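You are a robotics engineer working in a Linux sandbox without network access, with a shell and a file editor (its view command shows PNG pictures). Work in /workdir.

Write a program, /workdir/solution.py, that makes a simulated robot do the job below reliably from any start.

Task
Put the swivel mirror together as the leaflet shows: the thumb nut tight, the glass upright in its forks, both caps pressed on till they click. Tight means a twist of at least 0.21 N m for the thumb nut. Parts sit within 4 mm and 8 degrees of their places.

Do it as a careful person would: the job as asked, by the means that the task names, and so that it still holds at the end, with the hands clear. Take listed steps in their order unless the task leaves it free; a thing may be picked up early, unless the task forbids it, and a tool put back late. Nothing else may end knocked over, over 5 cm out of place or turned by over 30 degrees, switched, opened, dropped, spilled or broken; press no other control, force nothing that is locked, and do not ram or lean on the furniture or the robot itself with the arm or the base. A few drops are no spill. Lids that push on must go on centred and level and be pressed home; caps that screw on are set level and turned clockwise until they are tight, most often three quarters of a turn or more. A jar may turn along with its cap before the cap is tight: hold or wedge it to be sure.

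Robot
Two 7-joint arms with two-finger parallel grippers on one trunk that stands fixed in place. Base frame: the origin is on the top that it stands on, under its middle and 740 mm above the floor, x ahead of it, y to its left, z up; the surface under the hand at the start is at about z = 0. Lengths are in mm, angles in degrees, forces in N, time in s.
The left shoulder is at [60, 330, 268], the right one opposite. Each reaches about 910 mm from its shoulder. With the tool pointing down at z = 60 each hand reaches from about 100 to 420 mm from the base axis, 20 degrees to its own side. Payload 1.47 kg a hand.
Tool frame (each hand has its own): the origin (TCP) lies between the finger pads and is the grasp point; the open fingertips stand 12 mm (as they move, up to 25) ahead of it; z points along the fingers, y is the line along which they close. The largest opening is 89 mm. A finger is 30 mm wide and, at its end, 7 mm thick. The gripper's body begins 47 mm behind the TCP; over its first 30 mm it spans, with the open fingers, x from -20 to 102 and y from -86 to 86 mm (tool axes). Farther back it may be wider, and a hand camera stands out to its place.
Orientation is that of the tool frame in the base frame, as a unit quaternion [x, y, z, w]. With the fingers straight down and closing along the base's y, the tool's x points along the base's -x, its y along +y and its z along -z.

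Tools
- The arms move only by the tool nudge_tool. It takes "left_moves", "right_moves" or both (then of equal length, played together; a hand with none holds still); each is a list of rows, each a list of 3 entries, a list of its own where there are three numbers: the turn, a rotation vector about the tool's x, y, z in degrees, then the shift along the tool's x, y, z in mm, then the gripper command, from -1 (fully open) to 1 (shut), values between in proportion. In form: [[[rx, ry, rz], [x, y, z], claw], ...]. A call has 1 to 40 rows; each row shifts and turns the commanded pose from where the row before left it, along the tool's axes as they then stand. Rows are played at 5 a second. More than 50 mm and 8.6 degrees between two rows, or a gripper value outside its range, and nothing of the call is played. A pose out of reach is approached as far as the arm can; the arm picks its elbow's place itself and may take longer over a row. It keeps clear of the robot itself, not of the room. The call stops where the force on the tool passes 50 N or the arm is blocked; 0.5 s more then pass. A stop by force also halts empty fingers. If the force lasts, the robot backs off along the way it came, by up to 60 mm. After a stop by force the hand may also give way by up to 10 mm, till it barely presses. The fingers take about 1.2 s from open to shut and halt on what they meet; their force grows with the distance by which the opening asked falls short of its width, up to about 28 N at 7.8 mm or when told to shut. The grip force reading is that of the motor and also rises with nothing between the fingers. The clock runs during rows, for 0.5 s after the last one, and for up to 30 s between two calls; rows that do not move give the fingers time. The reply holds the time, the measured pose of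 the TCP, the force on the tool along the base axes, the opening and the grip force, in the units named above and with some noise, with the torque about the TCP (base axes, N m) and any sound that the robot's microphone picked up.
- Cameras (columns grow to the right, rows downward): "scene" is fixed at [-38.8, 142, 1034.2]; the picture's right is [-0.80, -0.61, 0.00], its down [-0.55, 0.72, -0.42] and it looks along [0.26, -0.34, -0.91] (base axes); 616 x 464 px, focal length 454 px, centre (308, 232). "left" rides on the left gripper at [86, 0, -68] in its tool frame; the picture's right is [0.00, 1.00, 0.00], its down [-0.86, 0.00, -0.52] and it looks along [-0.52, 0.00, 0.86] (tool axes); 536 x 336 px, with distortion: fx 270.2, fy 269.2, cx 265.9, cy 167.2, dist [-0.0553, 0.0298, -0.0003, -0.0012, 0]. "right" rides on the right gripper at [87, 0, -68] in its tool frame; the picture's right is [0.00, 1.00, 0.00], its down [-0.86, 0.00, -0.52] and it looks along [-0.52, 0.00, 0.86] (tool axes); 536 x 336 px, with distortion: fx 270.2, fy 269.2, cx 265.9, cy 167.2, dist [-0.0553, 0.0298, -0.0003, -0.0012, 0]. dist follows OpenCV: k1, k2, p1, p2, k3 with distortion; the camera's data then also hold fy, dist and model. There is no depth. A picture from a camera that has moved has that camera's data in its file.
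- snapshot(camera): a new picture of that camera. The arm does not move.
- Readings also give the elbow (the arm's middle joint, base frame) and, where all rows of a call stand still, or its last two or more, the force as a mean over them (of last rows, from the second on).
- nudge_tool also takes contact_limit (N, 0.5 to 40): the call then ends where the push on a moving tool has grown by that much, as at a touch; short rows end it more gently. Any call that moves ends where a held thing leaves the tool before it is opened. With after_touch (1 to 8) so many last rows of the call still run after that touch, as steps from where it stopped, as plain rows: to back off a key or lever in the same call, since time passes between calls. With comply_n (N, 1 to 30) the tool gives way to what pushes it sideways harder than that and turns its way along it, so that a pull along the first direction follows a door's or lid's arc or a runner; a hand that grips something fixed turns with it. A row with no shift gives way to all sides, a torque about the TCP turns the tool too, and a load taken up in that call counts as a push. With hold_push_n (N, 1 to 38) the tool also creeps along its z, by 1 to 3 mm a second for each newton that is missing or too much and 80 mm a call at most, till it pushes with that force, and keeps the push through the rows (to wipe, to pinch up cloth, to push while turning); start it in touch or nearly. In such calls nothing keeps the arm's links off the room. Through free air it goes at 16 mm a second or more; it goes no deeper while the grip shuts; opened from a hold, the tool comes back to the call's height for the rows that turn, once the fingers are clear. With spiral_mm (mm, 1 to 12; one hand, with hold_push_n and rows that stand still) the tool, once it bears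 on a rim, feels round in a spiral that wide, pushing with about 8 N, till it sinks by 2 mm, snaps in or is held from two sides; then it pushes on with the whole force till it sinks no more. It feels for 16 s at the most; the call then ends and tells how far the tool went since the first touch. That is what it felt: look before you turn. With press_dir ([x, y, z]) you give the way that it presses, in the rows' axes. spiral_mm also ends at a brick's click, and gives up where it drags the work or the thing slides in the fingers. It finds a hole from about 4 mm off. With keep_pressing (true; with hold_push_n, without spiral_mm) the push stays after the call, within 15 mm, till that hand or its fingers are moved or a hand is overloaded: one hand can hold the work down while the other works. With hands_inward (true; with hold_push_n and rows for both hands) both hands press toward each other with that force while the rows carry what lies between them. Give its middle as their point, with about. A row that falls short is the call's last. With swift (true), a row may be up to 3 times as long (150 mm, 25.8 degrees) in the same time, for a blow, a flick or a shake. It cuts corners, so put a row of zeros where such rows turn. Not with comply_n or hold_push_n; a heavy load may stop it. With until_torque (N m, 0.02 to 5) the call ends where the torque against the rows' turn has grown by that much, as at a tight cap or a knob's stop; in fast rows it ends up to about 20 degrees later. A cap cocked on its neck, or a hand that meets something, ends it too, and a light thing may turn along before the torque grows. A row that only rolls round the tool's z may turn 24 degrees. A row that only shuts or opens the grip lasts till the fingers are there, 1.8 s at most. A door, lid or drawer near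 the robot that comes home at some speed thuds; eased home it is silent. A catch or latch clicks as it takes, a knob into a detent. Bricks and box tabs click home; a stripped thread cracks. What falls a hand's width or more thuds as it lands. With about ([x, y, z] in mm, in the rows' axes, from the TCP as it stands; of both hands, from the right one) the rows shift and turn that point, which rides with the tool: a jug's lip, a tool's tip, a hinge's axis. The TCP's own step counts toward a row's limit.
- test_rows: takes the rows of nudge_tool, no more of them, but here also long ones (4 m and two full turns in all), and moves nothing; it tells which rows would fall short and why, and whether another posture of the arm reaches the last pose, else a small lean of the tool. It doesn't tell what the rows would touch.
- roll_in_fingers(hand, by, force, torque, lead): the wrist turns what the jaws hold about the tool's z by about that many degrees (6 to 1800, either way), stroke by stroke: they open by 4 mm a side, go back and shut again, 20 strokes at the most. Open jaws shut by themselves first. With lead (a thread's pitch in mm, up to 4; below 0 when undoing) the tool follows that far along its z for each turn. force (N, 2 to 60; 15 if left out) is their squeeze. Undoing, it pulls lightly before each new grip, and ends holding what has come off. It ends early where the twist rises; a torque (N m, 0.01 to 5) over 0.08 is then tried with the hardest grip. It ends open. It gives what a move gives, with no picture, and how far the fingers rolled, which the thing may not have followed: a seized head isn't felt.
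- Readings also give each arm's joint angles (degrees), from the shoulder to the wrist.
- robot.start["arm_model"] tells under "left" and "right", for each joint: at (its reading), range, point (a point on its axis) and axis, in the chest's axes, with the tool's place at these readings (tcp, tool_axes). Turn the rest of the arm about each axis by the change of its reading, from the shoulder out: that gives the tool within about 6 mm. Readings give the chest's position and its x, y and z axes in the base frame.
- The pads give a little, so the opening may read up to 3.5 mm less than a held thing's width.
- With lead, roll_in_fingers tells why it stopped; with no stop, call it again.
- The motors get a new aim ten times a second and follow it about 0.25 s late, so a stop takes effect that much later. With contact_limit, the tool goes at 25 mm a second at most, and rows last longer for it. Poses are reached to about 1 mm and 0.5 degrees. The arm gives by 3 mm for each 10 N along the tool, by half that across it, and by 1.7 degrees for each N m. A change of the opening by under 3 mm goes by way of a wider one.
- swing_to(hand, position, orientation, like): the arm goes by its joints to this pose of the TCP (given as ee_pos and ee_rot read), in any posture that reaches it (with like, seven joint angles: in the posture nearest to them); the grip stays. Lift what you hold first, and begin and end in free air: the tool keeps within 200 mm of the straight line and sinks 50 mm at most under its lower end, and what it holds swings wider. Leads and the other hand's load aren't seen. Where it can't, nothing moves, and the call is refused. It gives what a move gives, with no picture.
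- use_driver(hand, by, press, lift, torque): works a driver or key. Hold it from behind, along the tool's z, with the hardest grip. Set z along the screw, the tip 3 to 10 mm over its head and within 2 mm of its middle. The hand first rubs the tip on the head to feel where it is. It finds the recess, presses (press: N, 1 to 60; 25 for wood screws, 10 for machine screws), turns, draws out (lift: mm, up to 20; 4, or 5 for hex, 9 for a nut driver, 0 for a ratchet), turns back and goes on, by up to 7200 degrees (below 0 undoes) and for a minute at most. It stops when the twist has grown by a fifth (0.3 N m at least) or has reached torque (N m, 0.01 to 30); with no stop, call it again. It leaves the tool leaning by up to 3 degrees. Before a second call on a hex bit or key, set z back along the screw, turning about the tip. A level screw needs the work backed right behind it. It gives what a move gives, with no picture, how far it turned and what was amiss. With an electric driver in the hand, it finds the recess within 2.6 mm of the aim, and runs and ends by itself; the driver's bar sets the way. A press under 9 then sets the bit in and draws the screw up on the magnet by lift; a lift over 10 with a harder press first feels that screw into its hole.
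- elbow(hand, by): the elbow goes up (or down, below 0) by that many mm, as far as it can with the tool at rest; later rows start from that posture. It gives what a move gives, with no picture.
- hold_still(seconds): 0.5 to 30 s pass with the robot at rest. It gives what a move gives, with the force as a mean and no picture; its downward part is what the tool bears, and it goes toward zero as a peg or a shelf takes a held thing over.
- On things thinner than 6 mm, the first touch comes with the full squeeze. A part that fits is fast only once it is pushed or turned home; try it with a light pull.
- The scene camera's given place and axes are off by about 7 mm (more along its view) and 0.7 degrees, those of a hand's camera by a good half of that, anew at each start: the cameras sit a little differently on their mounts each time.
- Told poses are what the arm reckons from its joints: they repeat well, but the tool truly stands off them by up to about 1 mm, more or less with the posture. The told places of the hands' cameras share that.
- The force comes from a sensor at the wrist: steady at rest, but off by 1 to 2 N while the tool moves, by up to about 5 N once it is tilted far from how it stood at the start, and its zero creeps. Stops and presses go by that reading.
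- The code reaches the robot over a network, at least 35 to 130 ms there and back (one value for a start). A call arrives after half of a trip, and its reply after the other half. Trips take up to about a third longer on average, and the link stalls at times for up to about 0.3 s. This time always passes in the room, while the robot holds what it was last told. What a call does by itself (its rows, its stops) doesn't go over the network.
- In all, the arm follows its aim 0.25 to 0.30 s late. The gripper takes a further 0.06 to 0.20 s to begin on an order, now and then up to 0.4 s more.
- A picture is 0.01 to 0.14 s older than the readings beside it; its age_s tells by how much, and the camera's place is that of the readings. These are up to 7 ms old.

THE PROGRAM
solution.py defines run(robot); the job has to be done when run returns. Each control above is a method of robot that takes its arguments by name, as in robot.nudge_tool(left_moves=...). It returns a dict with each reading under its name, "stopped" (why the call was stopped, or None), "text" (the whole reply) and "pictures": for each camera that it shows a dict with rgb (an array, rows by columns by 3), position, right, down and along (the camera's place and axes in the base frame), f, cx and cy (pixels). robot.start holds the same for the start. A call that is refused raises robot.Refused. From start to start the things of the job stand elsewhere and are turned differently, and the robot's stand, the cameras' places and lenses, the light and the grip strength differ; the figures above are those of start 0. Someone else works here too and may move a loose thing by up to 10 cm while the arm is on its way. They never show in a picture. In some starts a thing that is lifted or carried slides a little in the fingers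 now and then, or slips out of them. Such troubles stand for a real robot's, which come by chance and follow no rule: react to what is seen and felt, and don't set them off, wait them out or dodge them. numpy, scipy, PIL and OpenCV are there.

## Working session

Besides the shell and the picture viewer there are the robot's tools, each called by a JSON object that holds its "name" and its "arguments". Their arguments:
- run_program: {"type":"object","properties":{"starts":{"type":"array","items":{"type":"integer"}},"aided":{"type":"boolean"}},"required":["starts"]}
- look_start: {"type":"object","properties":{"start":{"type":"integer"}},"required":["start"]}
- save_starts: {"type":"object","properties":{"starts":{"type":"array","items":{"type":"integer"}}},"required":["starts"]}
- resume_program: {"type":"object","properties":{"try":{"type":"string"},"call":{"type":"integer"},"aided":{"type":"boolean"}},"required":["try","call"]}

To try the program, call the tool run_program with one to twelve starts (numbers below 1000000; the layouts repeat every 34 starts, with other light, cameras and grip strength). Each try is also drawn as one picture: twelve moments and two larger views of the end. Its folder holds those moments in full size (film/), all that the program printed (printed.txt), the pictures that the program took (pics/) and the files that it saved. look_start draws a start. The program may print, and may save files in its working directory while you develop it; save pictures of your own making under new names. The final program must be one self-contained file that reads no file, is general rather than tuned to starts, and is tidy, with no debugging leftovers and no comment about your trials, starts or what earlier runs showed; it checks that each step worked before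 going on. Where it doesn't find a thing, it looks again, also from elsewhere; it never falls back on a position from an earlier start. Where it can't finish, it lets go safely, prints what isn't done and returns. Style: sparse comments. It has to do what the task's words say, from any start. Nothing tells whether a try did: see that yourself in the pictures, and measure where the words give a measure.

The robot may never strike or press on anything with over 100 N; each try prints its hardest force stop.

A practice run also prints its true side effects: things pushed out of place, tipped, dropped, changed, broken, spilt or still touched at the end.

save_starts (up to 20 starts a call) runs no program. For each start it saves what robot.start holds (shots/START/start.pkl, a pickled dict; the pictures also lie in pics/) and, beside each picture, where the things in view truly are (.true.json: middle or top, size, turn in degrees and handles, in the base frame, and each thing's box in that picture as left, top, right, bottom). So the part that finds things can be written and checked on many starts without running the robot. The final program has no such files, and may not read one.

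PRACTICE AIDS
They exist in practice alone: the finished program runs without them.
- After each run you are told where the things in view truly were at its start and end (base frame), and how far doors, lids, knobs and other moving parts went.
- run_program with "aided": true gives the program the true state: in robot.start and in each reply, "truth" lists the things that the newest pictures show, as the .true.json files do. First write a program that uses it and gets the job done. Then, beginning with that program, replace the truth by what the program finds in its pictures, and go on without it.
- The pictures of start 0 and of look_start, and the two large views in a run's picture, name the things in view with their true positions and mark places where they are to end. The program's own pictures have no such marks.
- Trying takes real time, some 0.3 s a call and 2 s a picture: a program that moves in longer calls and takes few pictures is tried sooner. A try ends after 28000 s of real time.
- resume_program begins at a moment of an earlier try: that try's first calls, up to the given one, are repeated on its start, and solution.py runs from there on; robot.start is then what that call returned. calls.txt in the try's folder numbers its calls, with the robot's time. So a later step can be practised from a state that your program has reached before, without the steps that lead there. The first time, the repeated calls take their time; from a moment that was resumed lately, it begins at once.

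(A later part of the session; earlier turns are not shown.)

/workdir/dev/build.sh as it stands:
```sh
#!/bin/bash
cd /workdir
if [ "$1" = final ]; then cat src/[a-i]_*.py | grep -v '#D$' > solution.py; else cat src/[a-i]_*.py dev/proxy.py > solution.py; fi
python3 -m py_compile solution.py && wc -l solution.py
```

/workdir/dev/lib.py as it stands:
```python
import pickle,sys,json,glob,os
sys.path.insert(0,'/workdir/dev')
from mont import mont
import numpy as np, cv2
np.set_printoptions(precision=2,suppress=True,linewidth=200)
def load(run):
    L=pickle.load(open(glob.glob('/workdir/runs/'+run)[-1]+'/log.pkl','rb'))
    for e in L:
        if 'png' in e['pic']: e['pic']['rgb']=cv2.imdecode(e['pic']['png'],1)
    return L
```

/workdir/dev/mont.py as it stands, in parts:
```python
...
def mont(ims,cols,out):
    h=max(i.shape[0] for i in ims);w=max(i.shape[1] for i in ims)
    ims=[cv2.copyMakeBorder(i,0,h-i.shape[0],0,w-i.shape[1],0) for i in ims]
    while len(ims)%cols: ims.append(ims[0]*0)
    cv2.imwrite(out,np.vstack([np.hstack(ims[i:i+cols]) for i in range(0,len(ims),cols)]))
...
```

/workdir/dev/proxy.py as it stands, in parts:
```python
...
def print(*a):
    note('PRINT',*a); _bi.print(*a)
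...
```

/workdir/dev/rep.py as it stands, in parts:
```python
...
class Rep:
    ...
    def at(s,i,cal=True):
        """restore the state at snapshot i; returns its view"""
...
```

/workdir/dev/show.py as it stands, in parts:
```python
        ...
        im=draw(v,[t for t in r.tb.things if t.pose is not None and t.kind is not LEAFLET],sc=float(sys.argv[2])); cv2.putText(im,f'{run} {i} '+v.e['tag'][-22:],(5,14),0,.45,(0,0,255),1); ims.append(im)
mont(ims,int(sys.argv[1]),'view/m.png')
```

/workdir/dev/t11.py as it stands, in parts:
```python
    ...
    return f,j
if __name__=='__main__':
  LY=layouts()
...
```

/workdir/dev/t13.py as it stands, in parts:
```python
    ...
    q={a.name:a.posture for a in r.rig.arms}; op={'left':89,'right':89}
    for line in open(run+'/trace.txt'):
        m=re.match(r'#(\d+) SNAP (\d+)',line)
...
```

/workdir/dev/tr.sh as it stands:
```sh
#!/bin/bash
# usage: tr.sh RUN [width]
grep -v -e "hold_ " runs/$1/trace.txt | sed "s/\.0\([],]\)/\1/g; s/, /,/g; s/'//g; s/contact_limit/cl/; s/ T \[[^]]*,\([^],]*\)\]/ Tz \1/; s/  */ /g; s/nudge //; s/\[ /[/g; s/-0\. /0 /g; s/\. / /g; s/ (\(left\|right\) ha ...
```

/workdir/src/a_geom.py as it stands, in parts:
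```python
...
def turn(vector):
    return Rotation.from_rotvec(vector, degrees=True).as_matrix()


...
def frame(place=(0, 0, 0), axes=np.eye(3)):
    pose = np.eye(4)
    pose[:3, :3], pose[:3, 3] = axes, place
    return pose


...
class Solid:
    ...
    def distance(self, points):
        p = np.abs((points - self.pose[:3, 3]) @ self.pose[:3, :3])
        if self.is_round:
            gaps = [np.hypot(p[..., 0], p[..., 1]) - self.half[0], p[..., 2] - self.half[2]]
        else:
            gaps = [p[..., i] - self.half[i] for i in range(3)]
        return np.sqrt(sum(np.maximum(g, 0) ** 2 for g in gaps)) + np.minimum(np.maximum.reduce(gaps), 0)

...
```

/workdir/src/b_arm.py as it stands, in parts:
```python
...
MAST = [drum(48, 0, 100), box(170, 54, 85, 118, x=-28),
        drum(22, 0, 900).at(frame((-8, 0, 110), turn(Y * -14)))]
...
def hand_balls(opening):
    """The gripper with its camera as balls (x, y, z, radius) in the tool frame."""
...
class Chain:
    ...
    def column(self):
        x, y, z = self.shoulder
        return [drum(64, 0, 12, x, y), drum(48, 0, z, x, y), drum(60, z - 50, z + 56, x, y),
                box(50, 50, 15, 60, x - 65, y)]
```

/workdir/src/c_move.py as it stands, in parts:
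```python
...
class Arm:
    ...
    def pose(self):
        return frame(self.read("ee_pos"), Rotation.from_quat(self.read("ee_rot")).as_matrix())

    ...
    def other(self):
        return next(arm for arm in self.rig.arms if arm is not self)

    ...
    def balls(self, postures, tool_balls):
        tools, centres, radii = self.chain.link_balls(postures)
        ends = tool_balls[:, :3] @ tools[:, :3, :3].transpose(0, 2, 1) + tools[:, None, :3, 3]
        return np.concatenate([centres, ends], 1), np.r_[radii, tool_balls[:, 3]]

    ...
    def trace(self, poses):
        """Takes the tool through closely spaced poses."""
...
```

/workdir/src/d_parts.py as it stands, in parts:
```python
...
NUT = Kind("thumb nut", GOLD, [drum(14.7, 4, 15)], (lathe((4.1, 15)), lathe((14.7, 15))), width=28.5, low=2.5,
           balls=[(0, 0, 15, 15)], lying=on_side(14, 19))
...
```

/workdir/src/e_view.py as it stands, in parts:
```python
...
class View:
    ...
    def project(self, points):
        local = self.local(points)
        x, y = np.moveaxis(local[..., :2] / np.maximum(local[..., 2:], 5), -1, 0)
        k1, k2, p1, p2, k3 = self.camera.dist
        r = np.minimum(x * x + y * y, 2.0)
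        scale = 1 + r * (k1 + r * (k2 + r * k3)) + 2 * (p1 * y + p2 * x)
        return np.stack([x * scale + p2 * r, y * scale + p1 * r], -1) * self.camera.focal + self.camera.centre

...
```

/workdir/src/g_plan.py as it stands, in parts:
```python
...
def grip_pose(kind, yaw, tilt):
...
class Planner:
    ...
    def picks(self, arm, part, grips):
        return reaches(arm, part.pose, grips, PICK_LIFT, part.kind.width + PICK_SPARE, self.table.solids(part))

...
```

{"name": "run_program", "arguments": {"starts": [102,103,104,105,106,108,109,110], "aided": true}}

```text
start 102: the program ran to its end; ended at 369 s after 243 calls; force stops 0; side effects: none; picture: runs/017_start102/film.png
truly, at the start (base frame, mm): mirror foot middle [203.0, -139.0, 62.0], turned -161.0 degrees; trinket dish middle [308.0, 195.0, 9.0], turned 119.0 degrees; stem sleeve middle [77.0, -95.0, 30.0], turned 19.0 degrees; cross bar middle [378.0, -71.0, 8.0], turned -124.0 degrees; fork post middle [207.0, -341.0, 61.0], turned -97.0 degrees; fork post middle [199.0, -404.0, 61.0], turned -97.0 degrees; round mirror middle [347.0, -440.0, 64.0], turned -83.0 degrees; post cap middle [205.0, -263.0, 11.0], turned 102.0 degrees; post cap middle [415.0, -367.0, 11.0], turned -47.0 degrees; leaflet middle [604.0, -66.0, 133.0], turned -86.0 degrees; mirror holder middle [348.0, -440.0, 15.0], turned -83.0 degrees
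truly, at the end (base frame, mm): mirror foot middle [203.0, -139.0, 62.0], turned -161.0 degrees; trinket dish middle [249.0, -258.0, 20.0], turned -15.0 degrees; stem sleeve middle [192.0, 15.0, 10.0], turned 156.0 degrees; cross bar middle [383.0, -69.0, 8.0], turned -124.0 degrees; fork post middle [207.0, -341.0, 61.0], turned -97.0 degrees; fork post middle [154.0, -402.0, 21.0], turned -77.0 degrees; round mirror middle [347.0, -440.0, 64.0], turned -83.0 degrees; post cap middle [294.0, -234.0, 11.0], turned 36.0 degrees; post holder middle [203.0, -373.0, 9.0], turned -97.0 degrees; mirror holder middle [348.0, -440.0, 15.0], turned -83.0 degrees

start 103: the program ran to its end; ended at 344 s after 246 calls; force stops 0; side effects: none; picture: runs/017_start103/film.png
truly, at the start (base frame, mm): mirror foot middle [470.0, -102.0, 62.0], turned 56.0 degrees; trinket dish middle [255.0, -143.0, 9.0], turned 87.0 degrees; stem sleeve middle [145.0, -207.0, 30.0], turned 164.0 degrees; cross bar middle [293.0, 34.0, 8.0], turned 67.0 degrees; fork post middle [657.0, 30.0, 61.0], turned -31.0 degrees; fork post middle [712.0, -3.0, 61.0], turned -31.0 degrees; round mirror middle [612.0, 135.0, 64.0], turned 9.0 degrees; thumb nut middle [103.0, 43.0, 8.0], turned -14.0 degrees; post cap middle [870.0, -37.0, 11.0], turned 178.0 degrees; post cap middle [591.0, -170.0, 11.0], turned -58.0 degrees; leaflet middle [425.0, 320.0, 133.0], turned -5.0 degrees; mirror holder middle [613.0, 135.0, 15.0], turned 9.0 degrees; post holder middle [685.0, 13.0, 9.0], turned -31.0 degrees
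truly, at the end (base frame, mm): mirror foot middle [470.0, -102.0, 62.0], turned 56.0 degrees; trinket dish middle [255.0, -143.0, 9.0], turned 98.0 degrees; stem sleeve middle [188.0, -220.0, 10.0], turned 62.0 degrees; cross bar middle [283.0, 39.0, 11.0], turned 81.0 degrees; fork post middle [657.0, 30.0, 61.0], turned -31.0 degrees; fork post middle [399.0, -45.0, 8.0], turned 1.0 degrees; round mirror middle [612.0, 135.0, 64.0], turned 9.0 degrees; thumb nut middle [182.0, 70.0, 8.0], turned 172.0 degrees; post cap middle [884.0, -30.0, 11.0], turned 170.0 degrees; post cap middle [562.0, -171.0, 11.0], turned -84.0 degrees; leaflet middle [425.0, 320.0, 133.0], turned -5.0 degrees; mirror holder middle [613.0, 135.0, 15.0], turned 9.0 degrees; post holder middle [684.0, 14.0, 9.0], turned -31.0 degrees

start 104: the program ran to its end; ended at 344 s after 235 calls; force stops 0; side effects: model post on the floor; picture: runs/017_start104/film.png
truly, at the start (base frame, mm): mirror foot middle [451.0, 133.0, 62.0], turned 77.0 degrees; trinket dish middle [190.0, 198.0, 9.0], turned -153.0 degrees; stem sleeve middle [369.0, 339.0, 30.0], turned 60.0 degrees; cross bar middle [462.0, 365.0, 8.0], turned 90.0 degrees; fork post middle [260.0, 54.0, 61.0], turned -115.0 degrees; fork post middle [232.0, -3.0, 61.0], turned -115.0 degrees; round mirror middle [480.0, -65.0, 64.0], turned -62.0 degrees; thumb nut middle [318.0, 147.0, 8.0], turned 46.0 degrees; post cap middle [113.0, -171.0, 11.0], turned -48.0 degrees; post cap middle [297.0, -321.0, 11.0], turned 141.0 degrees; mirror holder middle [480.0, -66.0, 15.0], turned -62.0 degrees; post holder middle [246.0, 25.0, 9.0], turned -115.0 degrees; leaflet middle [655.0, 147.0, 133.0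], turned -86.0 degrees; clipboard middle [630.0, -380.0, 9.0], turned -96.0 degrees
truly, at the end (base frame, mm): mirror foot middle [451.0, 133.0, 62.0], turned 77.0 degrees; trinket dish middle [191.0, 200.0, 9.0], turned -156.0 degrees; stem sleeve middle [341.0, 45.0, 10.0], turned -75.0 degrees; cross bar middle [462.0, 364.0, 8.0], turned 90.0 degrees; fork post middle [260.0, 54.0, 61.0], turned -116.0 degrees; round mirror middle [480.0, -65.0, 64.0], turned -62.0 degrees; thumb nut middle [372.0, 220.0, 8.0], turned 76.0 degrees; post cap middle [503.0, 348.0, 11.0], turned -33.0 degrees; post cap middle [362.0, 189.0, 12.0], turned -121.0 degrees; post holder middle [246.0, 25.0, 9.0], turned -115.0 degrees; mirror holder middle [480.0, -66.0, 15.0], turned -62.0 degrees; leaflet middle [655.0, 147.0, 133.0], turned -86.0 degrees

start 105: the program ran to its end; ended at 403 s after 260 calls; force stops 0; side effects: model post was dropped, not set down; model nut was dropped, not set down; model bar was dropped, not set down; picture: runs/017_start105/film.png
truly, at the start (base frame, mm): mirror foot middle [421.0, -253.0, 62.0], turned 114.0 degrees; trinket dish middle [312.0, -3.0, 9.0], turned 87.0 degrees; stem sleeve middle [186.0, -16.0, 30.0], turned -100.0 degrees; cross bar middle [230.0, 251.0, 8.0], turned 105.0 degrees; fork post middle [198.0, -323.0, 61.0], turned -85.0 degrees; fork post middle [204.0, -387.0, 61.0], turned -85.0 degrees; round mirror middle [391.0, -470.0, 64.0], turned -89.0 degrees; thumb nut middle [458.0, 62.0, 8.0], turned 145.0 degrees; post cap middle [258.0, -252.0, 11.0], turned -132.0 degrees; post cap middle [301.0, -461.0, 11.0], turned -20.0 degrees; mirror holder middle [391.0, -470.0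, 15.0], turned -89.0 degrees; post holder middle [201.0, -355.0, 9.0], turned -85.0 degrees; leaflet middle [674.0, -207.0, 133.0], turned -94.0 degrees
truly, at the end (base frame, mm): mirror foot middle [421.0, -253.0, 62.0], turned 114.0 degrees; trinket dish middle [421.0, -252.0, 27.0], turned 77.0 degrees; stem sleeve middle [421.0, -252.0, 66.0], turned -86.0 degrees; cross bar middle [409.0, -344.0, 11.0], turned 3.0 degrees; fork post middle [467.0, -173.0, 27.0], turned -28.0 degrees; round mirror middle [391.0, -470.0, 64.0], turned -89.0 degrees; thumb nut middle [395.0, -258.0, 30.0], turned -76.0 degrees; post cap middle [300.0, -58.0, 11.0], turned -143.0 degrees; post cap middle [440.0, -418.0, 12.0], turned -18.0 degrees; post holder middle [201.0, -355.0, 9.0], turned -85.0 degrees; leaflet middle [674.0, -207.0, 133.0], turned -94.0 degrees; mirror holder middle [391.0, -470.0, 15.0], turned -89.0 degrees

start 106: the program ran to its end; ended at 314 s after 203 calls; force stops 0; side effects: none; picture: runs/017_start106/film.png
truly, at the start (base frame, mm): mirror foot middle [315.0, -275.0, 62.0], turned 43.0 degrees; trinket dish middle [207.0, -86.0, 9.0], turned -2.0 degrees; stem sleeve middle [192.0, -184.0, 30.0], turned 135.0 degrees; cross bar middle [281.0, 88.0, 8.0], turned 129.0 degrees; fork post middle [179.0, -338.0, 61.0], turned -91.0 degrees; fork post middle [179.0, -402.0, 61.0], turned -91.0 degrees; round mirror middle [380.0, -492.0, 64.0], turned -90.0 degrees; thumb nut middle [9.0, 94.0, 8.0], turned -60.0 degrees; post cap middle [211.0, -519.0, 11.0], turned -11.0 degrees; post cap middle [97.0, -437.0, 11.0], turned 158.0 degrees; leaflet middle [553.0, -337.0, 133.0], turned -100.0 degrees
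truly, at the end (base frame, mm): mirror foot middle [315.0, -275.0, 62.0], turned 43.0 degrees; trinket dish middle [315.0, -276.0, 27.0], turned 3.0 degrees; stem sleeve middle [315.0, -275.0, 66.0], turned -100.0 degrees; cross bar middle [283.0, 103.0, 11.0], turned 106.0 degrees; fork post middle [179.0, -337.0, 61.0], turned -91.0 degrees; fork post middle [284.0, -469.0, 8.0], turned -54.0 degrees; round mirror middle [380.0, -492.0, 64.0], turned -90.0 degrees; post cap middle [332.0, -531.0, 11.0], turned 92.0 degrees; post holder middle [179.0, -369.0, 9.0], turned -91.0 degrees; mirror holder middle [380.0, -492.0, 15.0], turned -90.0 degrees; leaflet middle [553.0, -337.0, 133.0], turned -100.0 degrees
the right arm has no clear way

start 108: the program ran to its end; ended at 340 s after 231 calls; force stops 0; side effects: none; picture: runs/017_start108/film.png
truly, at the start (base frame, mm): mirror foot middle [342.0, -298.0, 62.0], turned 87.0 degrees; trinket dish middle [283.0, -58.0, 9.0], turned -21.0 degrees; stem sleeve middle [397.0, 231.0, 30.0], turned -106.0 degrees; cross bar middle [271.0, 116.0, 8.0], turned -157.0 degrees; fork post middle [155.0, -281.0, 61.0], turned -84.0 degrees; fork post middle [161.0, -345.0, 61.0], turned -84.0 degrees; round mirror middle [366.0, -481.0, 64.0], turned -71.0 degrees; thumb nut middle [415.0, -42.0, 8.0], turned 175.0 degrees; post cap middle [409.0, -593.0, 11.0], turned -177.0 degrees; post cap middle [255.0, -480.0, 11.0], turned 109.0 degrees; leaflet middle [665.0, -193.0, 133.0], turned -88.0 degrees; mirror holder middle [367.0, -481.0, 15.0], turned -71.0 degrees
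truly, at the end (base frame, mm): mirror foot middle [342.0, -298.0, 62.0], turned 87.0 degrees; trinket dish middle [342.0, -297.0, 27.0], turned -26.0 degrees; stem sleeve middle [342.0, -298.0, 66.0], turned -161.0 degrees; cross bar middle [270.0, 120.0, 8.0], turned -136.0 degrees; fork post middle [155.0, -281.0, 61.0], turned -84.0 degrees; fork post middle [268.0, -317.0, 8.0], turned 169.0 degrees; round mirror middle [366.0, -481.0, 64.0], turned -71.0 degrees; thumb nut middle [340.0, -216.0, 8.0], turned -70.0 degrees; post cap middle [354.0, -569.0, 12.0], turned 179.0 degrees; post cap middle [314.0, -318.0, 33.0], turned 137.0 degrees; post holder middle [158.0, -313.0, 9.0], turned -84.0 degrees; mirror holder middle [367.0, -481.0, 15.0], turned -71.0 degrees
the thumb nut slipped out of the right hand

start 109: the program ran to its end; ended at 411 s after 268 calls; force stops 0; side effects: model cap on the floor; picture: runs/017_start109/film.png
truly, at the start (base frame, mm): mirror foot middle [450.0, 21.0, 62.0], turned -92.0 degrees; trinket dish middle [495.0, -167.0, 9.0], turned 123.0 degrees; stem sleeve middle [260.0, -21.0, 30.0], turned 55.0 degrees; cross bar middle [234.0, 101.0, 8.0], turned -27.0 degrees; fork post middle [633.0, -106.0, 61.0], turned 15.0 degrees; fork post middle [694.0, -90.0, 61.0], turned 15.0 degrees; round mirror middle [824.0, 19.0, 64.0], turned 10.0 degrees; thumb nut middle [301.0, -137.0, 8.0], turned -84.0 degrees; post cap middle [568.0, -5.0, 11.0], turned -169.0 degrees; post cap middle [677.0, 22.0, 11.0], turned 34.0 degrees; leaflet middle [587.0, 311.0, 133.0], turned 1.0 degrees; post holder middle [664.0, -98.0, 9.0], turned 15.0 degrees
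truly, at the end (base frame, mm): mirror foot middle [450.0, 21.0, 62.0], turned -92.0 degrees; trinket dish middle [450.0, 21.0, 27.0], turned 138.0 degrees; stem sleeve middle [450.0, 21.0, 66.0], turned 32.0 degrees; cross bar middle [219.0, 69.0, 8.0], turned 9.0 degrees; fork post middle [632.0, -107.0, 61.0], turned 15.0 degrees; fork post middle [534.0, 47.0, 28.0], turned 113.0 degrees; round mirror middle [824.0, 19.0, 64.0], turned 10.0 degrees; thumb nut middle [306.0, -135.0, 8.0], turned -75.0 degrees; post cap middle [629.0, 88.0, 11.0], turned -167.0 degrees; post holder middle [663.0, -98.0, 9.0], turned 15.0 degrees; leaflet middle [587.0, 311.0, 133.0], turned 1.0 degrees
the dish is not where it was

start 110: the program ran to its end; ended at 383 s after 246 calls; force stops 0; side effects: model cap on the floor; picture: runs/017_start110/film.png
truly, at the start (base frame, mm): mirror foot middle [192.0, -99.0, 62.0], turned 71.0 degrees; trinket dish middle [391.0, -46.0, 9.0], turned -131.0 degrees; stem sleeve middle [345.0, 192.0, 30.0], turned 128.0 degrees; cross bar middle [178.0, 148.0, 8.0], turned -51.0 degrees; fork post middle [288.0, -313.0, 61.0], turned -88.0 degrees; fork post middle [290.0, -377.0, 61.0], turned -88.0 degrees; round mirror middle [439.0, -340.0, 64.0], turned -82.0 degrees; thumb nut middle [417.0, 305.0, 8.0], turned 118.0 degrees; post cap middle [377.0, -409.0, 11.0], turned -154.0 degrees; post cap middle [216.0, -417.0, 11.0], turned -115.0 degrees; leaflet middle [621.0, -80.0, 133.0], turned -95.0 degrees; mirror holder middle [439.0, -340.0, 15.0], turned -82.0 degrees; post holder middle [289.0, -345.0, 9.0], turned -88.0 degrees; clipboard middle [630.0, -580.0, 9.0], turned -96.0 degrees
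truly, at the end (base frame, mm): mirror foot middle [192.0, -99.0, 62.0], turned 71.0 degrees; trinket dish middle [197.0, 40.0, 25.0], turned -129.0 degrees; cross bar middle [92.0, 19.0, 11.0], turned -134.0 degrees; fork post middle [288.0, -313.0, 61.0], turned -88.0 degrees; fork post middle [255.0, -127.0, 8.0], turned 150.0 degrees; round mirror middle [443.0, -339.0, 64.0], turned -82.0 degrees; thumb nut middle [416.0, 306.0, 8.0], turned 125.0 degrees; post cap middle [264.0, -33.0, 12.0], turned 74.0 degrees; post holder middle [289.0, -345.0, 9.0], turned -88.0 degrees; mirror holder middle [439.0, -340.0, 15.0], turned -83.0 degrees; leaflet middle [621.0, -80.0, 133.0], turned -95.0 degrees
```

```bash
cd /workdir; dev/build.sh; for r in runs/017_*; do echo $r; grep -e DROP $r/trace.txt | sed 's/\.0\([],)]\)/\1/g; s/\.[0-9]* / /g; s/  */ /g; s/DROP //'; done; cat > dev/t18.py <<'E'
from rep import *
import re
def drops(pat='017_*'):
    for d in sorted(glob.glob('runs/'+pat)):
        r=Rep(d[5:]); c=None
        for l in open(d+'/trace.txt'):
            if l.startswith('DROP'): tr=eval(l[l.index('] [')+2:])
            if l.startswith('VIEWS'):
                m=re.match(r'VIEWS (.*) (\d+) (\d+)',l)
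                if int(m[3])>=int(m[2]): yield d[-3:],r,m[1],list(range(int(m[2]),int(m[3])+1)),tr[0]
if __name__=='__main__':
    ims=[]
    for s,r,name,ix,tr in drops():
        if name not in sys.argv[1].split(','): continue
        for i in ix:
            v=r.at(i); u=v.project(np.array(tr[0],float)); h=int(sys.argv[2])
            im=cv2.resize(cv2.getRectSubPix(v.rgb[:,:,::-1].copy(),(2*h,2*h),tuple(map(float,u))),(160,160),interpolation=cv2.INTER_CUBIC); cv2.putText(im,f'{s} {i} t{tr[2]}',(2,12),0,.4,(0,255,255),1); ims.append(im)
    mont(ims,12,'view/m.png')
E
OMP_NUM_THREADS=1 python3 dev/t18.py "thumb nut,cap" 28
```

```text
1835 solution.py
runs/017_start102
thumb nut free [185 263 67.07] [([202, 218, 8], -11, 180)]
cap near [ 188 -111 153.65] [([226, 400, 12], 24, 90)]
cross bar free [382 -68 111.22] [([383, -69, 8], -124, 0)]
cap near [ 221 -180 153.43] [([270, -238, 12], 38, 90)]
sleeve near [ 219 -105 159.56] [([192, 15, 10], 156, 90)]
dish near [ 240 -204 154.04] [([249, -258, 20], -15, 14)]
post free [ 216 -404 71.68] [([154, -402, 21], -77, 104)]
runs/017_start103
thumb nut free [108 43 123.07] [([182, 70, 8], 172, 0)]
cap free [874 -34 102.97] [([884, -30, 11], 170, 0)]
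cross bar free [285 30 105.72] [([283, 39, 11], 81, 90)]
cap free [ 584 -171 91.51] [([562, -171, 11], -84, 0)]
sleeve free [ 142 -208 69.41] [([188, -220, 10], 62, 90)]
dish free [ 254 -140 118.65] [([255, -143, 9], 98, 0)]
post near [ 431 -106 178 ] [([399, -45, 8], 1, 90)]
runs/017_start104
thumb nut free [324 150 121.75] [([372, 220, 8], 76, 0)]
cap near [458 163 153.41] [([504, 348, 12], -32, 90)]
cross bar free [460 362 93 ] [([462, 364, 8], 90, 0)]
cap near [420 165 153.58] [([362, 189, 12], -121, 90)]
sleeve near [418 115 159.96] [([341, 45, 10], -75, 90)]
dish free [191 200 80.32] [([191, 200, 9], -156, 0)]
post free [237 -10 66.34] [([-572, 11, -732], -64, 90)]
runs/017_start105
thumb nut near [ 397 -275 153 ] [([394, -259, 30], -81, 180)]
cap near [ 435 -306 153.62] [([452, -341, 11], 30, 180)]
cross bar near [ 421 -272 153.75] [([409, -344, 11], 3, 90)]
cap free [ 261 -248 118.28] [([300, -58, 11], -143, 0), ([440, -418, 12], -18, 90)]
post near [ 433 -232 178.42] [([467, -173, 27], -28, 110)]
runs/017_start106
cap near [ 327 -340 153 ] [([332, -531, 11], 92, 0)]
cross bar free [274 90 119.86] [([283, 103, 11], 106, 90)]
cap free [ 92 -435 68 ] []
post free [ 160 -403 69.69] [([284, -469, 8], -54, 90)]
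runs/017_start108
cap near [ 314 -318 153.24] [([314, -318, 33], 137, 0)]
cross bar free [272 117 87.45] [([270, 120, 8], -136, 0)]
cap free [ 414 -591 138.67] [([354, -569, 12], 179, 90)]
post free [ 138 -337 136.46] [([268, -317, 8], 169, 90)]
runs/017_start109
thumb nut free [ 305 -135 82.96] [([306, -135, 8], -75, 0)]
cap free [572 -0 68.65] [([629, 88, 11], -167, 0)]
cross bar free [228 101 98.66] [([219, 69, 8], 9, 180)]
cap near [443 -47 154.21] [([362, -148, -729], 46, 0)]
post near [490 31 179 ] [([534, 47, 28], 113, 111)]
runs/017_start110
thumb nut free [415 305 114.72] [([416, 306, 8], 125, 0)]
cap near [ 133 -103 153 ] [([-1886, -396, -728], 71, 117)]
cross bar near [161 -71 154.22] [([93, 18, 11], -135, 90)]
cap near [ 219 -153 153.55] [([264, -33, 12], 74, 117)]
sleeve near [199 -56 160.43] [([222, 61, 10], -13, 90)]
dish near [203 3 153 ] [([197, 40, 25], -129, 19)]
post free [ 309 -386 148.41] [([255, -127, 8], 150, 90)]
```

View /workdir/view/m.png

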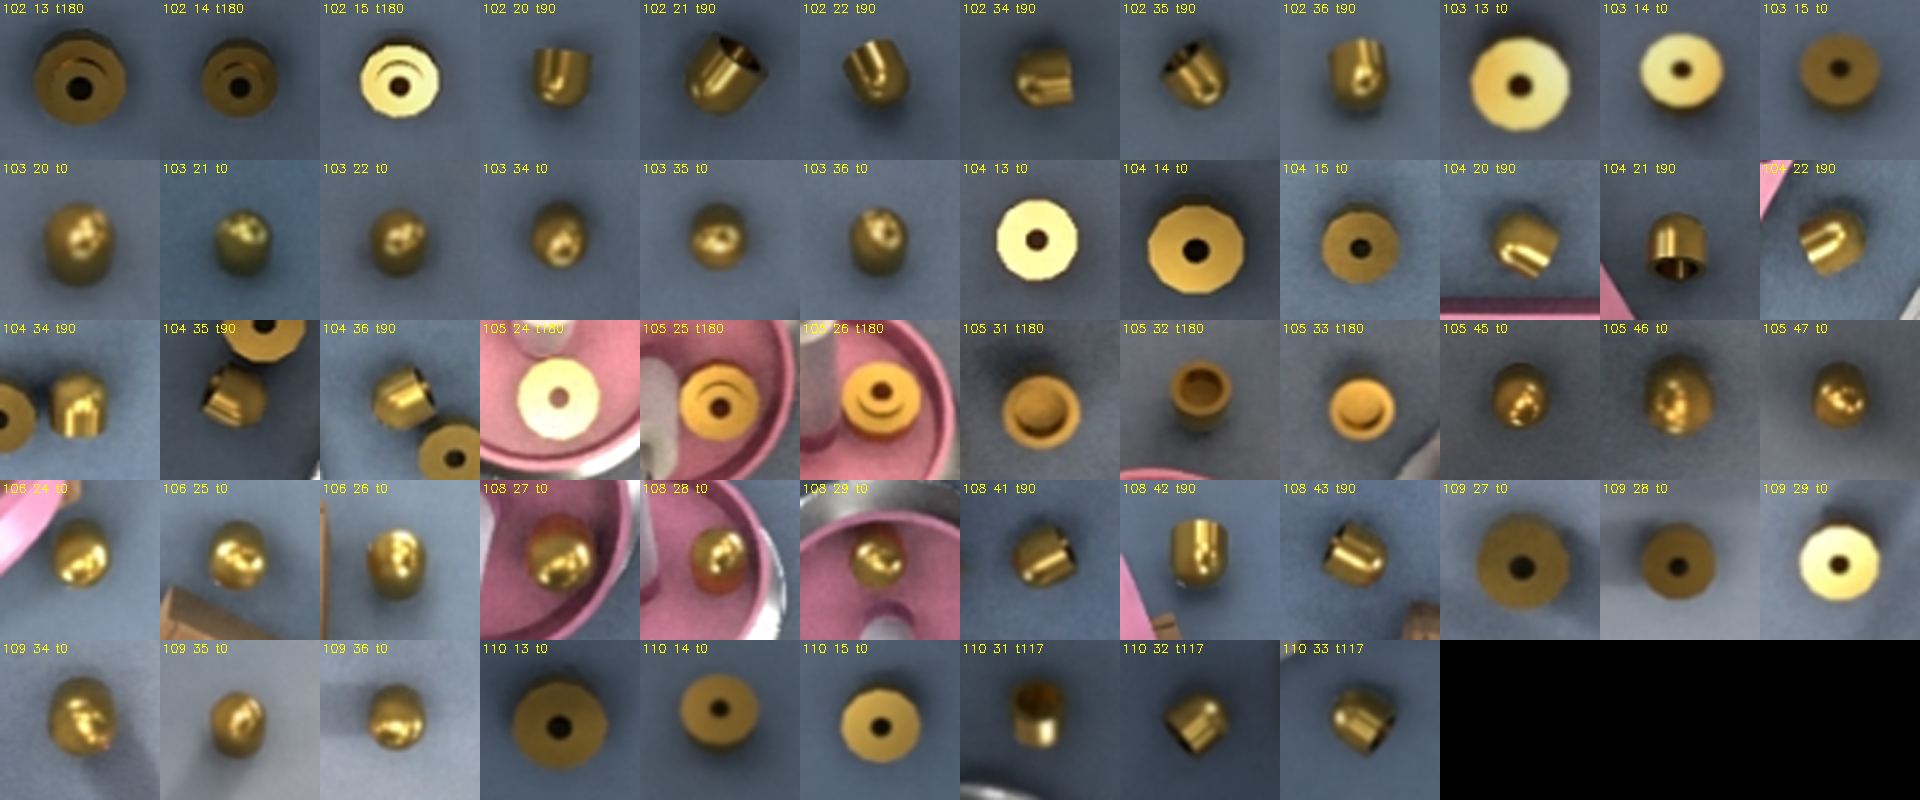

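```bash
cd /workdir && OMP_NUM_THREADS=1 python3 dev/t18.py "cross bar,sleeve,dish,post" 110
```

```text
(no output)
```

View /workdir/view/m.png

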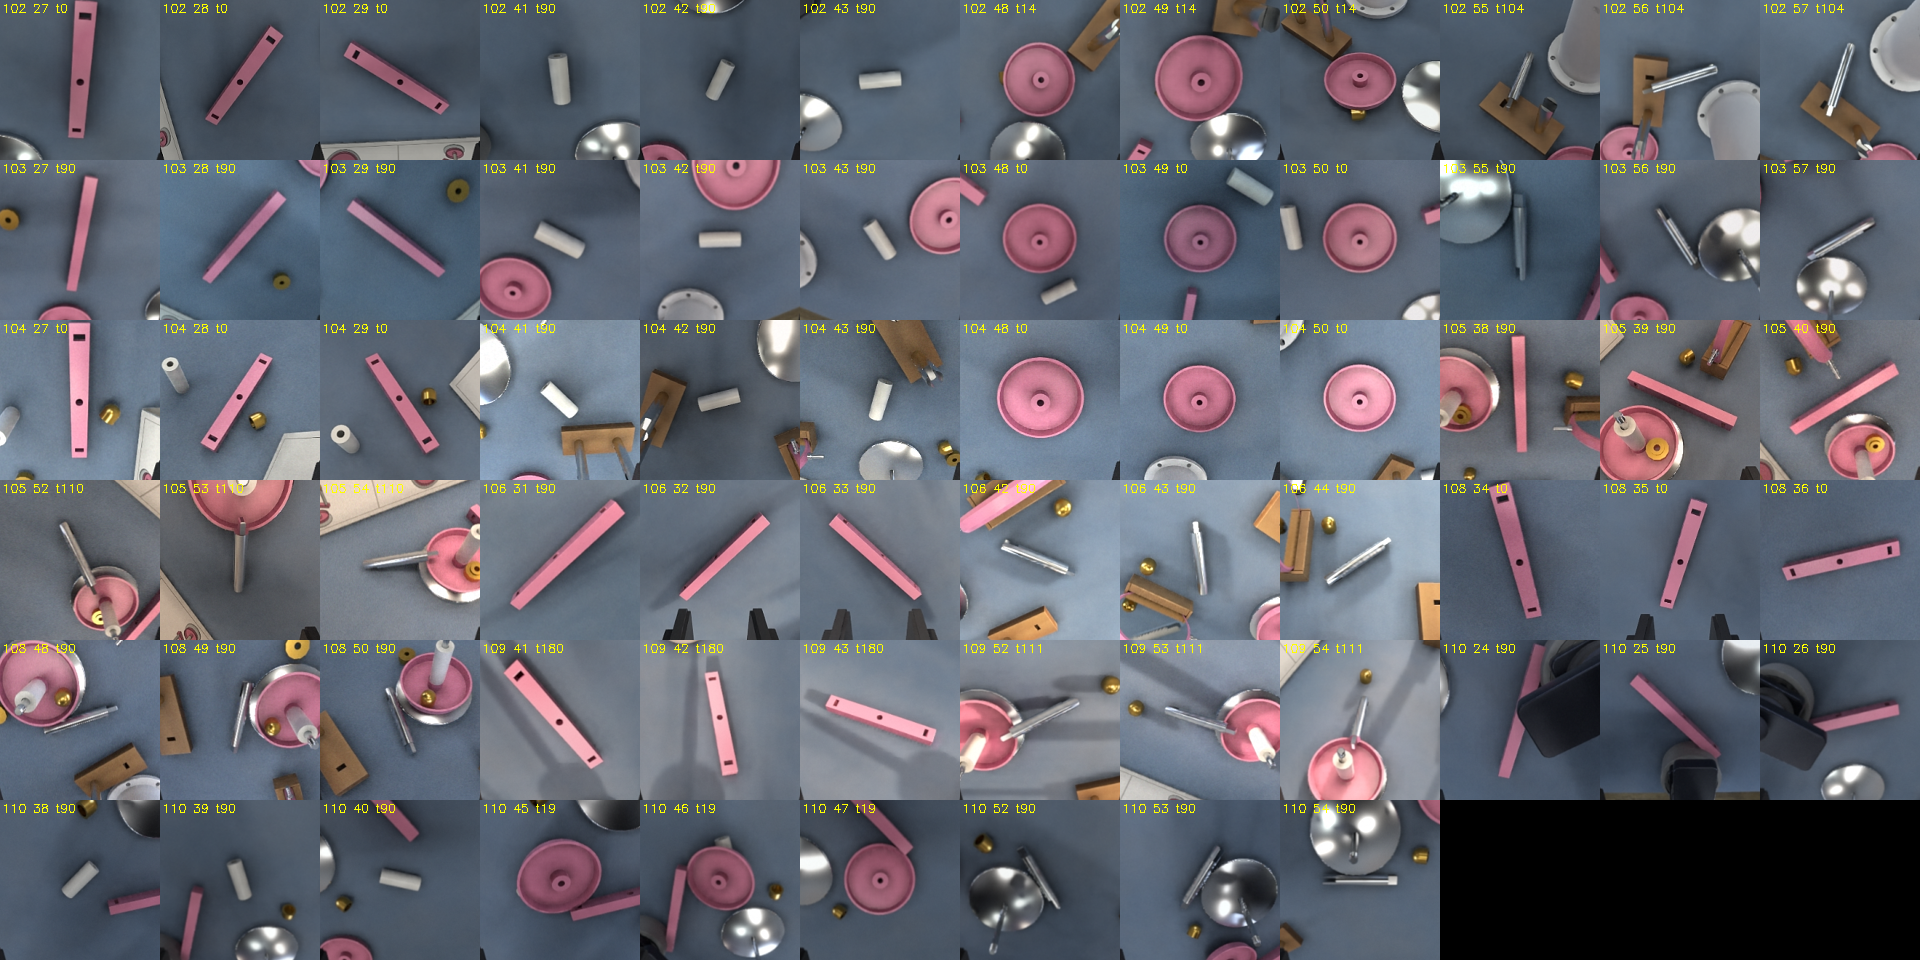

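```bash
cd /workdir && cat > /tmp/a.py <<'E'
import sys; sys.path.insert(0,'/workdir/dev')
from t18 import *
ims=[]
for s,r,name,ix,tr in drops():
    if name=='cross bar' and s in('109','108','104'):
        for i in ix[:2]:
            v=r.at(i)
            for x in (-74,0,74):
                u=v.project(np.array(tr[0],float)+turn(Z*tr[1])@(x,0,8)); h=22
                im=cv2.resize(cv2.getRectSubPix(v.rgb[:,:,::-1].copy(),(2*h,2*h),tuple(map(float,u))),(220,220),interpolation=cv2.INTER_CUBIC); cv2.putText(im,f'{s} {i} t{tr[2]}',(2,12),0,.4,(0,255,255),1); ims.append(im)
mont(ims,6,'view/m.png')
E
OMP_NUM_THREADS=1 python3 /tmp/a.py
```

```text
(no output)
```

View /workdir/view/m.png

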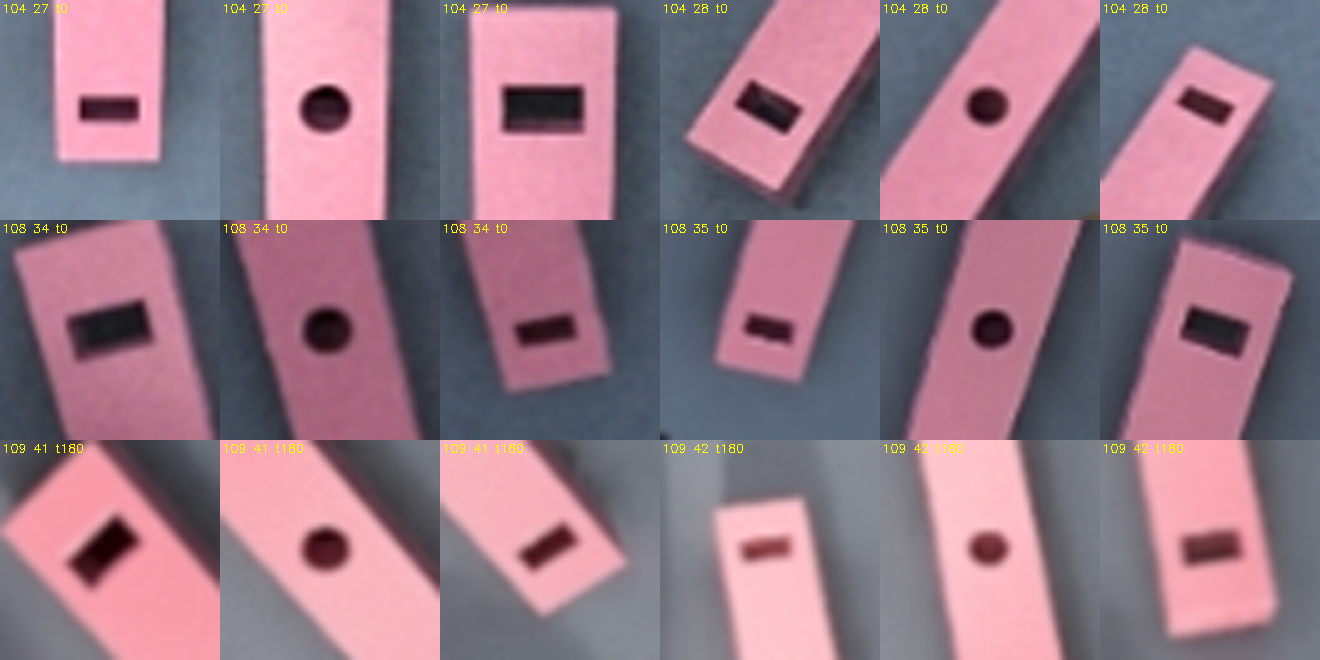

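```bash
cd /workdir && cat > /tmp/a.py <<'E'
import sys; sys.path.insert(0,'/workdir/dev')
from rep import *
r=Rep('016_start121'); n=len(r.L)-1; r.at(n); tb=r.tb; P=r.j.planner
def show(tag):
    o=[]
    for arm in r.rig.arms:
      for tilt in (0,15,30,42,55,65,-15,-32):
        grips=[grip_pose(NUT,y,tilt) for y in NUT.yaws]
        p=P.picks(arm,tb.nut,grips)
        o+=[(arm.name[0],tilt,y,round(b.cost,1)) for y,b in zip(NUT.yaws,p) if b.cost<99]
    print(tag,' '.join('%s%d/%d:%.0f'%x for x in o))
show('as is')
for y in (20,60,100): tb.bar.pose=frame(tb.bar.pose[:3,3],turn(Z*y)); show(y)
tb.bar.local=None; show('nobar'); tb.sleeve.local=None; tb.dish.local=None; show('foot'); tb.foot.local=None; show('none')
import re
def gaps(arm,q):
    c,ra=arm.balls(q,hand_balls(40)); o=[]
    for so,k in ((arm.chain.column(),9),(arm.other.chain.column(),5),(MAST,5)):
        col=np.array([s.distance(c[0,k:])-ra[k:] for s in so]); j=np.unravel_index(col.argmin(),col.shape); o.append((round(col.min()),int(j[0]),int(j[1])+k))
    return o
D={}
for f in sorted(glob.glob('runs/01[4567]_*/trace.txt')):
    for l in open(f):
        m=re.search(r"swing (\w) .* q (\[.*?\])",l)
        if m:
            q=np.array(eval(m[2]),float); a=r.arms['left' if m[1][0]=='l' else 'right']
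            for k,g in enumerate(gaps(a,q)): D.setdefault(k,set()).add(g)
for k in D: print(k,sorted(D[k])[:12])
E
OMP_NUM_THREADS=1 python3 /tmp/a.py; grep -h "would meet" runs/01[4-7]_*/trace.txt | grep -v 121 | wc -l;  grep -c "would meet" runs/01[4-7]_*/trace.txt | grep -v ":0"
```

```text
as is l42/30:5 l42/240:12 l55/15:12 l55/30:5 l55/45:7 l55/240:5
20 l42/0:5 l42/15:5 l42/30:5 l42/240:7 l42/255:5 l42/270:7 l42/330:6 l42/345:5 l55/15:4 l55/30:5 l55/45:7 l55/240:5 l55/255:6 l-32/90:6 l-32/180:5 l-32/195:7
60 l42/0:5 l42/15:5 l42/30:5 l42/240:7 l42/255:5 l42/270:5 l42/285:5 l42/300:5 l42/330:6 l42/345:5 l55/15:4 l55/30:5 l55/45:7 l55/240:5 l55/255:5 l55/270:4 l-32/90:6 l-32/105:4 l-32/180:5 l-32/195:7
100 l42/30:5 l42/240:7 l42/255:5 l42/270:5 l42/285:5 l42/300:5 l55/45:7 l55/240:5 l55/255:5 l55/270:4 l-32/90:6 l-32/105:4 l-32/195:7
nobar l42/0:5 l42/15:5 l42/30:5 l42/240:7 l42/255:5 l42/270:5 l42/285:5 l42/300:5 l42/330:6 l42/345:5 l55/15:4 l55/30:5 l55/45:7 l55/240:5 l55/255:5 l55/270:4 l-32/90:6 l-32/105:4 l-32/180:5 l-32/195:7
foot l42/0:5 l42/15:5 l42/30:5 l42/240:7 l42/255:5 l42/270:5 l42/285:5 l42/300:5 l42/330:6 l42/345:5 l55/15:4 l55/30:5 l55/45:7 l55/240:5 l55/255:5 l55/270:4 l55/345:20 l-32/90:6 l-32/105:4 l-32/120:4 l-32/135:4 l-32/150:4 l-32/165:4 l-32/180:5 l-32/195:7
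none l42/0:5 l42/15:5 l42/30:5 l42/240:7 l42/255:5 l42/270:5 l42/285:5 l42/300:5 l42/330:5 l42/345:5 l55/15:4 l55/30:5 l55/45:7 l55/240:5 l55/255:5 l55/270:4 l55/300:4 l55/315:3 l55/330:5 l55/345:4 l-32/90:6 l-32/105:4 l-32/120:2 l-32/135:2 l-32/150:2 l-32/165:3 l-32/180:5 l-32/195:7
0 [(18, 2, 52), (20, 2, 57), (23, 1, 52), (23, 2, 60), (24, 1, 33), (24, 2, 57), (25, 2, 13), (25, 2, 38), (26, 1, 33), (26, 1, 57), (26, 2, 13), (27, 2, 13)]
1 [(48, 2, 57), (52, 2, 57), (54, 2, 34), (56, 2, 34), (62, 1, 57), (70, 2, 57), (73, 2, 57), (80, 2, 34), (80, 2, 53), (81, 2, 14), (81, 2, 57), (84, 2, 34)]
2 [(15, 0, 46), (19, 1, 30), (19, 2, 14), (20, 1, 30), (21, 0, 37), (22, 1, 24), (26, 0, 37), (28, 2, 14), (33, 1, 43), (34, 2, 14), (36, 2, 16), (37, 2, 16)]
10
runs/015_start108/trace.txt:1
runs/016_start121/trace.txt:8
runs/017_start108/trace.txt:1
```

```bash
cd /workdir; grep -h -B1 "would meet" runs/015_start108/trace.txt runs/017_start108/trace.txt | cut -c1-330; echo; dev/tr.sh 016_start115 130 | awk '/PLAN cap/{c++} c>=1' | grep -v -e "ease/line" -e SNAP -e swing | head -70
```

```text
  fit post holder q 0.82 at [ 157.88 -312.71   -0.21] 96.03 moved [ 0.15 -0.15 -0.21] [-0.    0.   -0.02] bare 0.00
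#223 386/1049 nudge r pick/reach_for/line {'contact_limit': 5} [162.2, -345.3, 108.8] F [0.5, 0.2, -0.1] T [-0.01, 0.08, 0.03] op 36.00 0.00  right hand out of reach, approached as far as the arm can: row 4 (row 4: the arm would meet the robot's body; short by 5.0 mm and 0.0 degrees)
--
  fit post holder q 0.84 at [ 157.75 -312.81    0.04] 96.10 moved [ 0.14 -0.01  0.04] [-0.  0.  0.] bare 0.00
#212 315/402 nudge r pick/reach_for/line {'contact_limit': 5} [162.4, -345.1, 106.0] F [0.2, 0.1, -0.2] T [-0.01, 0.05, 0.02] op 35.60 0.00  right hand out of reach, approached as far as the arm can: row 4 (row 4: the arm would meet the robot's body; short by 4.0 mm and 0.0 degrees)

PLAN cap left 4.40 tilt 0.00 seat [487.87 106.37 202.68]
#288 459/799 l reach_for/open_to/stay [523.3,77.1,291.8] F [-0.1,0.2,0.3] Tz -0.01 op 43.10 
 fit cap q 0.90 at [527.37 -85.62 -0.23] 128.78 moved [1.07 2.33 -0.23] [0 0 0.] bare 0.00
#293 466/807 l pick/reach_for/line {cl: 5} [526.7,-86.1,51.3] F [0.2,0.2,0] Tz -0.02 op 43.10 
 fit cap q 0.97 at [527.45 -85.6 -0.35] 128.78 moved [0.08 0.02 -0.35] [0 0 -0.] bare 0.00
#296 469/810 l pick/reach_for/line {cl: 5} [527.1,-85.8,26.4] F [0,0.5,0.1] Tz 0 op 43.10 
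#297 470/811 l grip/open_to/stay [527,-85.9,26.4] F [0.1,0.2,0] Tz -0.01 op 22.90 
#300 474/816 l back_out/rise/line [526.9,-85.6,87.3] F [0,0.3,-0.1] Tz -0.02 op 22.90 
 slide cap q 1.00 1.00 [0 0 -0.] 0.00
 seat seen 1.00
 fit foot q 0.39 at [539.72 61.78 0.08] 115.90 moved [-4.81 3.01 0.08] [0 0 -1.21] bare 0.00
PRINT the foot is not where it was
 make way left 5 [0 -5 0 103 0 82 0.] 198.86 True 285.31
found foot 0.68 next 0.57 [542 58.01 18 ] 117.11
found foot 0.69 next 0.46 [541.86 58.55 18 ] 117.11
 fit cross bar q 0.59 at [541.86 58.55 96 ] 139.79 moved [0 0 0.] [0 0 -0.17] bare 0.00
 fit cross bar q 0.59 at [541.86 58.55 96 ] 139.79 moved [0 0 0.] [0 0 -0.17] bare 0.00
 fit cross bar q 0.33 at [541.86 58.55 96 ] 133.74 moved [0 0 -0.] [0 0 1.77] bare 0.00
 fit cross bar q 0.33 at [541.86 58.55 96 ] 148.17 moved [0 0 0.] [0 0 0.2] bare 0.05
 fit foot q 0.71 at [543.2 57.55 -0.69] 117.07 moved [1.34 -1 -0.69] [0 0 -0.04] bare 0.00
 make way right 46 [-15 -18 0 95 0 103 -0.] 411.29 True 454.61
 slide cap q 1.08 1.08 [-0.03 0 0 ] 0.00
 seat seen 1.00
 fit foot q 0.47 at [541.42 60.47 0.02] 116.20 moved [-1.78 2.92 0.02] [0 0 -0.87] bare 0.00
 fit post q 0.44 at [482.53 110.53 97.03] 139.35 moved [-3.14 1.39 0 ] [-0.28 0.29 0.46] bare 0.00
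 goal [483.07 111.05 203.02]
#321 504/880 l lower/rise/line {cl: 3} [484,110.4,237.9] F [0.2,0.6,0.6] Tz 0 op 22.90 STOP row 7: touch
 lowered [0.68 -0.35 8.12]
#322 505/882 l peck/rise/line [483.5,110.9,244.9] F [0.3,0.3,-0.1] Tz -0.01 op 22.90 
#327 510/892 l lower/rise/line {cl: 3} [483.5,111.9,237.9] F [0.2,0.4,0.6] Tz 0 op 22.90 STOP row 6: touch
 lowered [0.18 1.15 8.12]
#328 511/895 l peck/rise/line [483.1,112,244.9] F [0.2,0.2,-0.2] Tz -0.01 op 22.90 
#333 517/905 l lower/rise/line {cl: 3} [483.6,109.9,238] F [-0.1,0.5,1.2] Tz -0.01 op 22.90 STOP row 7: touch
 lowered [0.04 -0.87 8.23]
#334 518/907 l peck/rise/line [483.2,110.2,244.9] F [0.4,0.3,-0.1] Tz -0.02 op 22.90 
#339 523/918 l lower/rise/line {cl: 3} [483.3,109.7,238.2] F [0,0.4,0.6] Tz 0 op 22.90 STOP row 7: touch
 lowered [-0.04 -1.1 8.42]
#340 524/921 l peck/rise/line [482.9,110.4,244.2] F [0.2,0.3,0.1] Tz 0 op 22.90 
#345 530/930 l lower/rise/line {cl: 3} [484.2,109.6,238] F [-0.1,0.5,0.7] Tz -0.03 op 22.90 STOP row 7: touch
 lowered [0.86 -1.2 8.22]
#346 530/932 l peck/rise/line [483.6,110,245] F [0.2,0.5,0.2] Tz -0.01 op 22.90 
#351 536/942 l lower/rise/line {cl: 3} [484.6,111.2,238.1] F [0.3,0.3,0.8] Tz -0.01 op 22.90 STOP row 6: touch
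 lowered [1.28 0.46 8.32]
#352 537/944 l peck/rise/line [484.4,111.3,244.4] F [0.3,0.2,-0.1] Tz -0.01 op 22.90 
#357 542/954 l lower/rise/line {cl: 3} [484,110.7,238] F [0.1,0.3,0.7] Tz -0.02 op 22.90 STOP row 6: touch
 lowered [0.66 -0.1 8.22]
#358 543/956 l peck/rise/line [483.8,110.9,244.8] F [0.3,0.1,-0.3] Tz 0 op 22.90 
#363 549/967 l lower/rise/line {cl: 3} [483.3,111.8,238.1] F [0.3,0.2,0.7] Tz -0.01 op 22.90 STOP row 7: touch
 lowered [-0.23 0.96 8.33]
#364 550/969 l peck/rise/line [482.9,112.1,244.6] F [0.3,0.3,0] Tz -0.01 op 22.90 
#369 555/979 l lower/rise/line {cl: 3} [482.6,110.9,238] F [0,0.5,0.7] Tz -0.01 op 22.90 STOP row 6: touch
 lowered [-0.74 0.1 8.22]
#370 556/981 l peck/rise/line [482.4,110.8,244.9] F [0.2,0.2,-0.2] Tz -0.04 op 22.90 
#375 562/991 l lower/rise/line {cl: 3} [482.3,110.3,238] F [0.2,0.4,0.5] Tz -0.02 op 22.90 STOP row 7: touch
 lowered [-1.04 -0.5 8.22]
#376 563/993 l peck/rise/line [481.5,110.3,244.6] F [0.2,0.2,-0.1] Tz -0.02 op 22.90 
#381 568/1003 l lower/rise/line {cl: 3} [483.5,109,238.2] F [0.4,0.3,0.7] Tz -0.01 op 22.90 STOP row 7: touch
 lowered [0.16 -1.8 8.42]
#382 569/1005 l peck/rise/line [482.7,109.2,244.5] F [0.4,0.2,-0.1] Tz -0.02 op 22.90 
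#387 574/1014 l lower/rise/line {cl: 3} [484.1,108.9,238.2] F [0.1,0.3,0.7] Tz -0.01 op 22.90 STOP row 7: touch
 lowered [0.76 -1.9 8.42]
#388 576/1017 l peck/rise/line [483.8,109.1,244.8] F [0.2,0.4,-0.2] Tz -0.01 op 22.90 
#393 581/1027 l lower/rise/line {cl: 3} [485.3,108.6,238] F [-0.1,0.5,0.6] Tz -0.01 op 22.90 STOP row 7: touch
 lowered [1.84 -2.21 8.23]
#394 582/1029 l peck/rise/line [484.5,108.8,245.1] F [0.2,0.4,-0.2] Tz -0.01 op 22.90 
#399 587/1038 l lower/rise/line {cl: 3} [485.9,111,238.1] F [0,0.3,0.6] Tz -0.01 op 22.90 STOP row 6: touch
 lowered [2.39 0.21 8.33]
#400 588/1040 l peck/rise/line [485.4,111.2,244.7] F [0.1,0.3,0] Tz -0.01 op 22.90 
#405 594/1050 l lower/rise/line {cl: 3} [485.5,111.1,238.1] F [0.1,0.2,0.7] Tz -0.02 op 22.90 STOP row 6: touch
 lowered [2.26 0.27 8.32]
```

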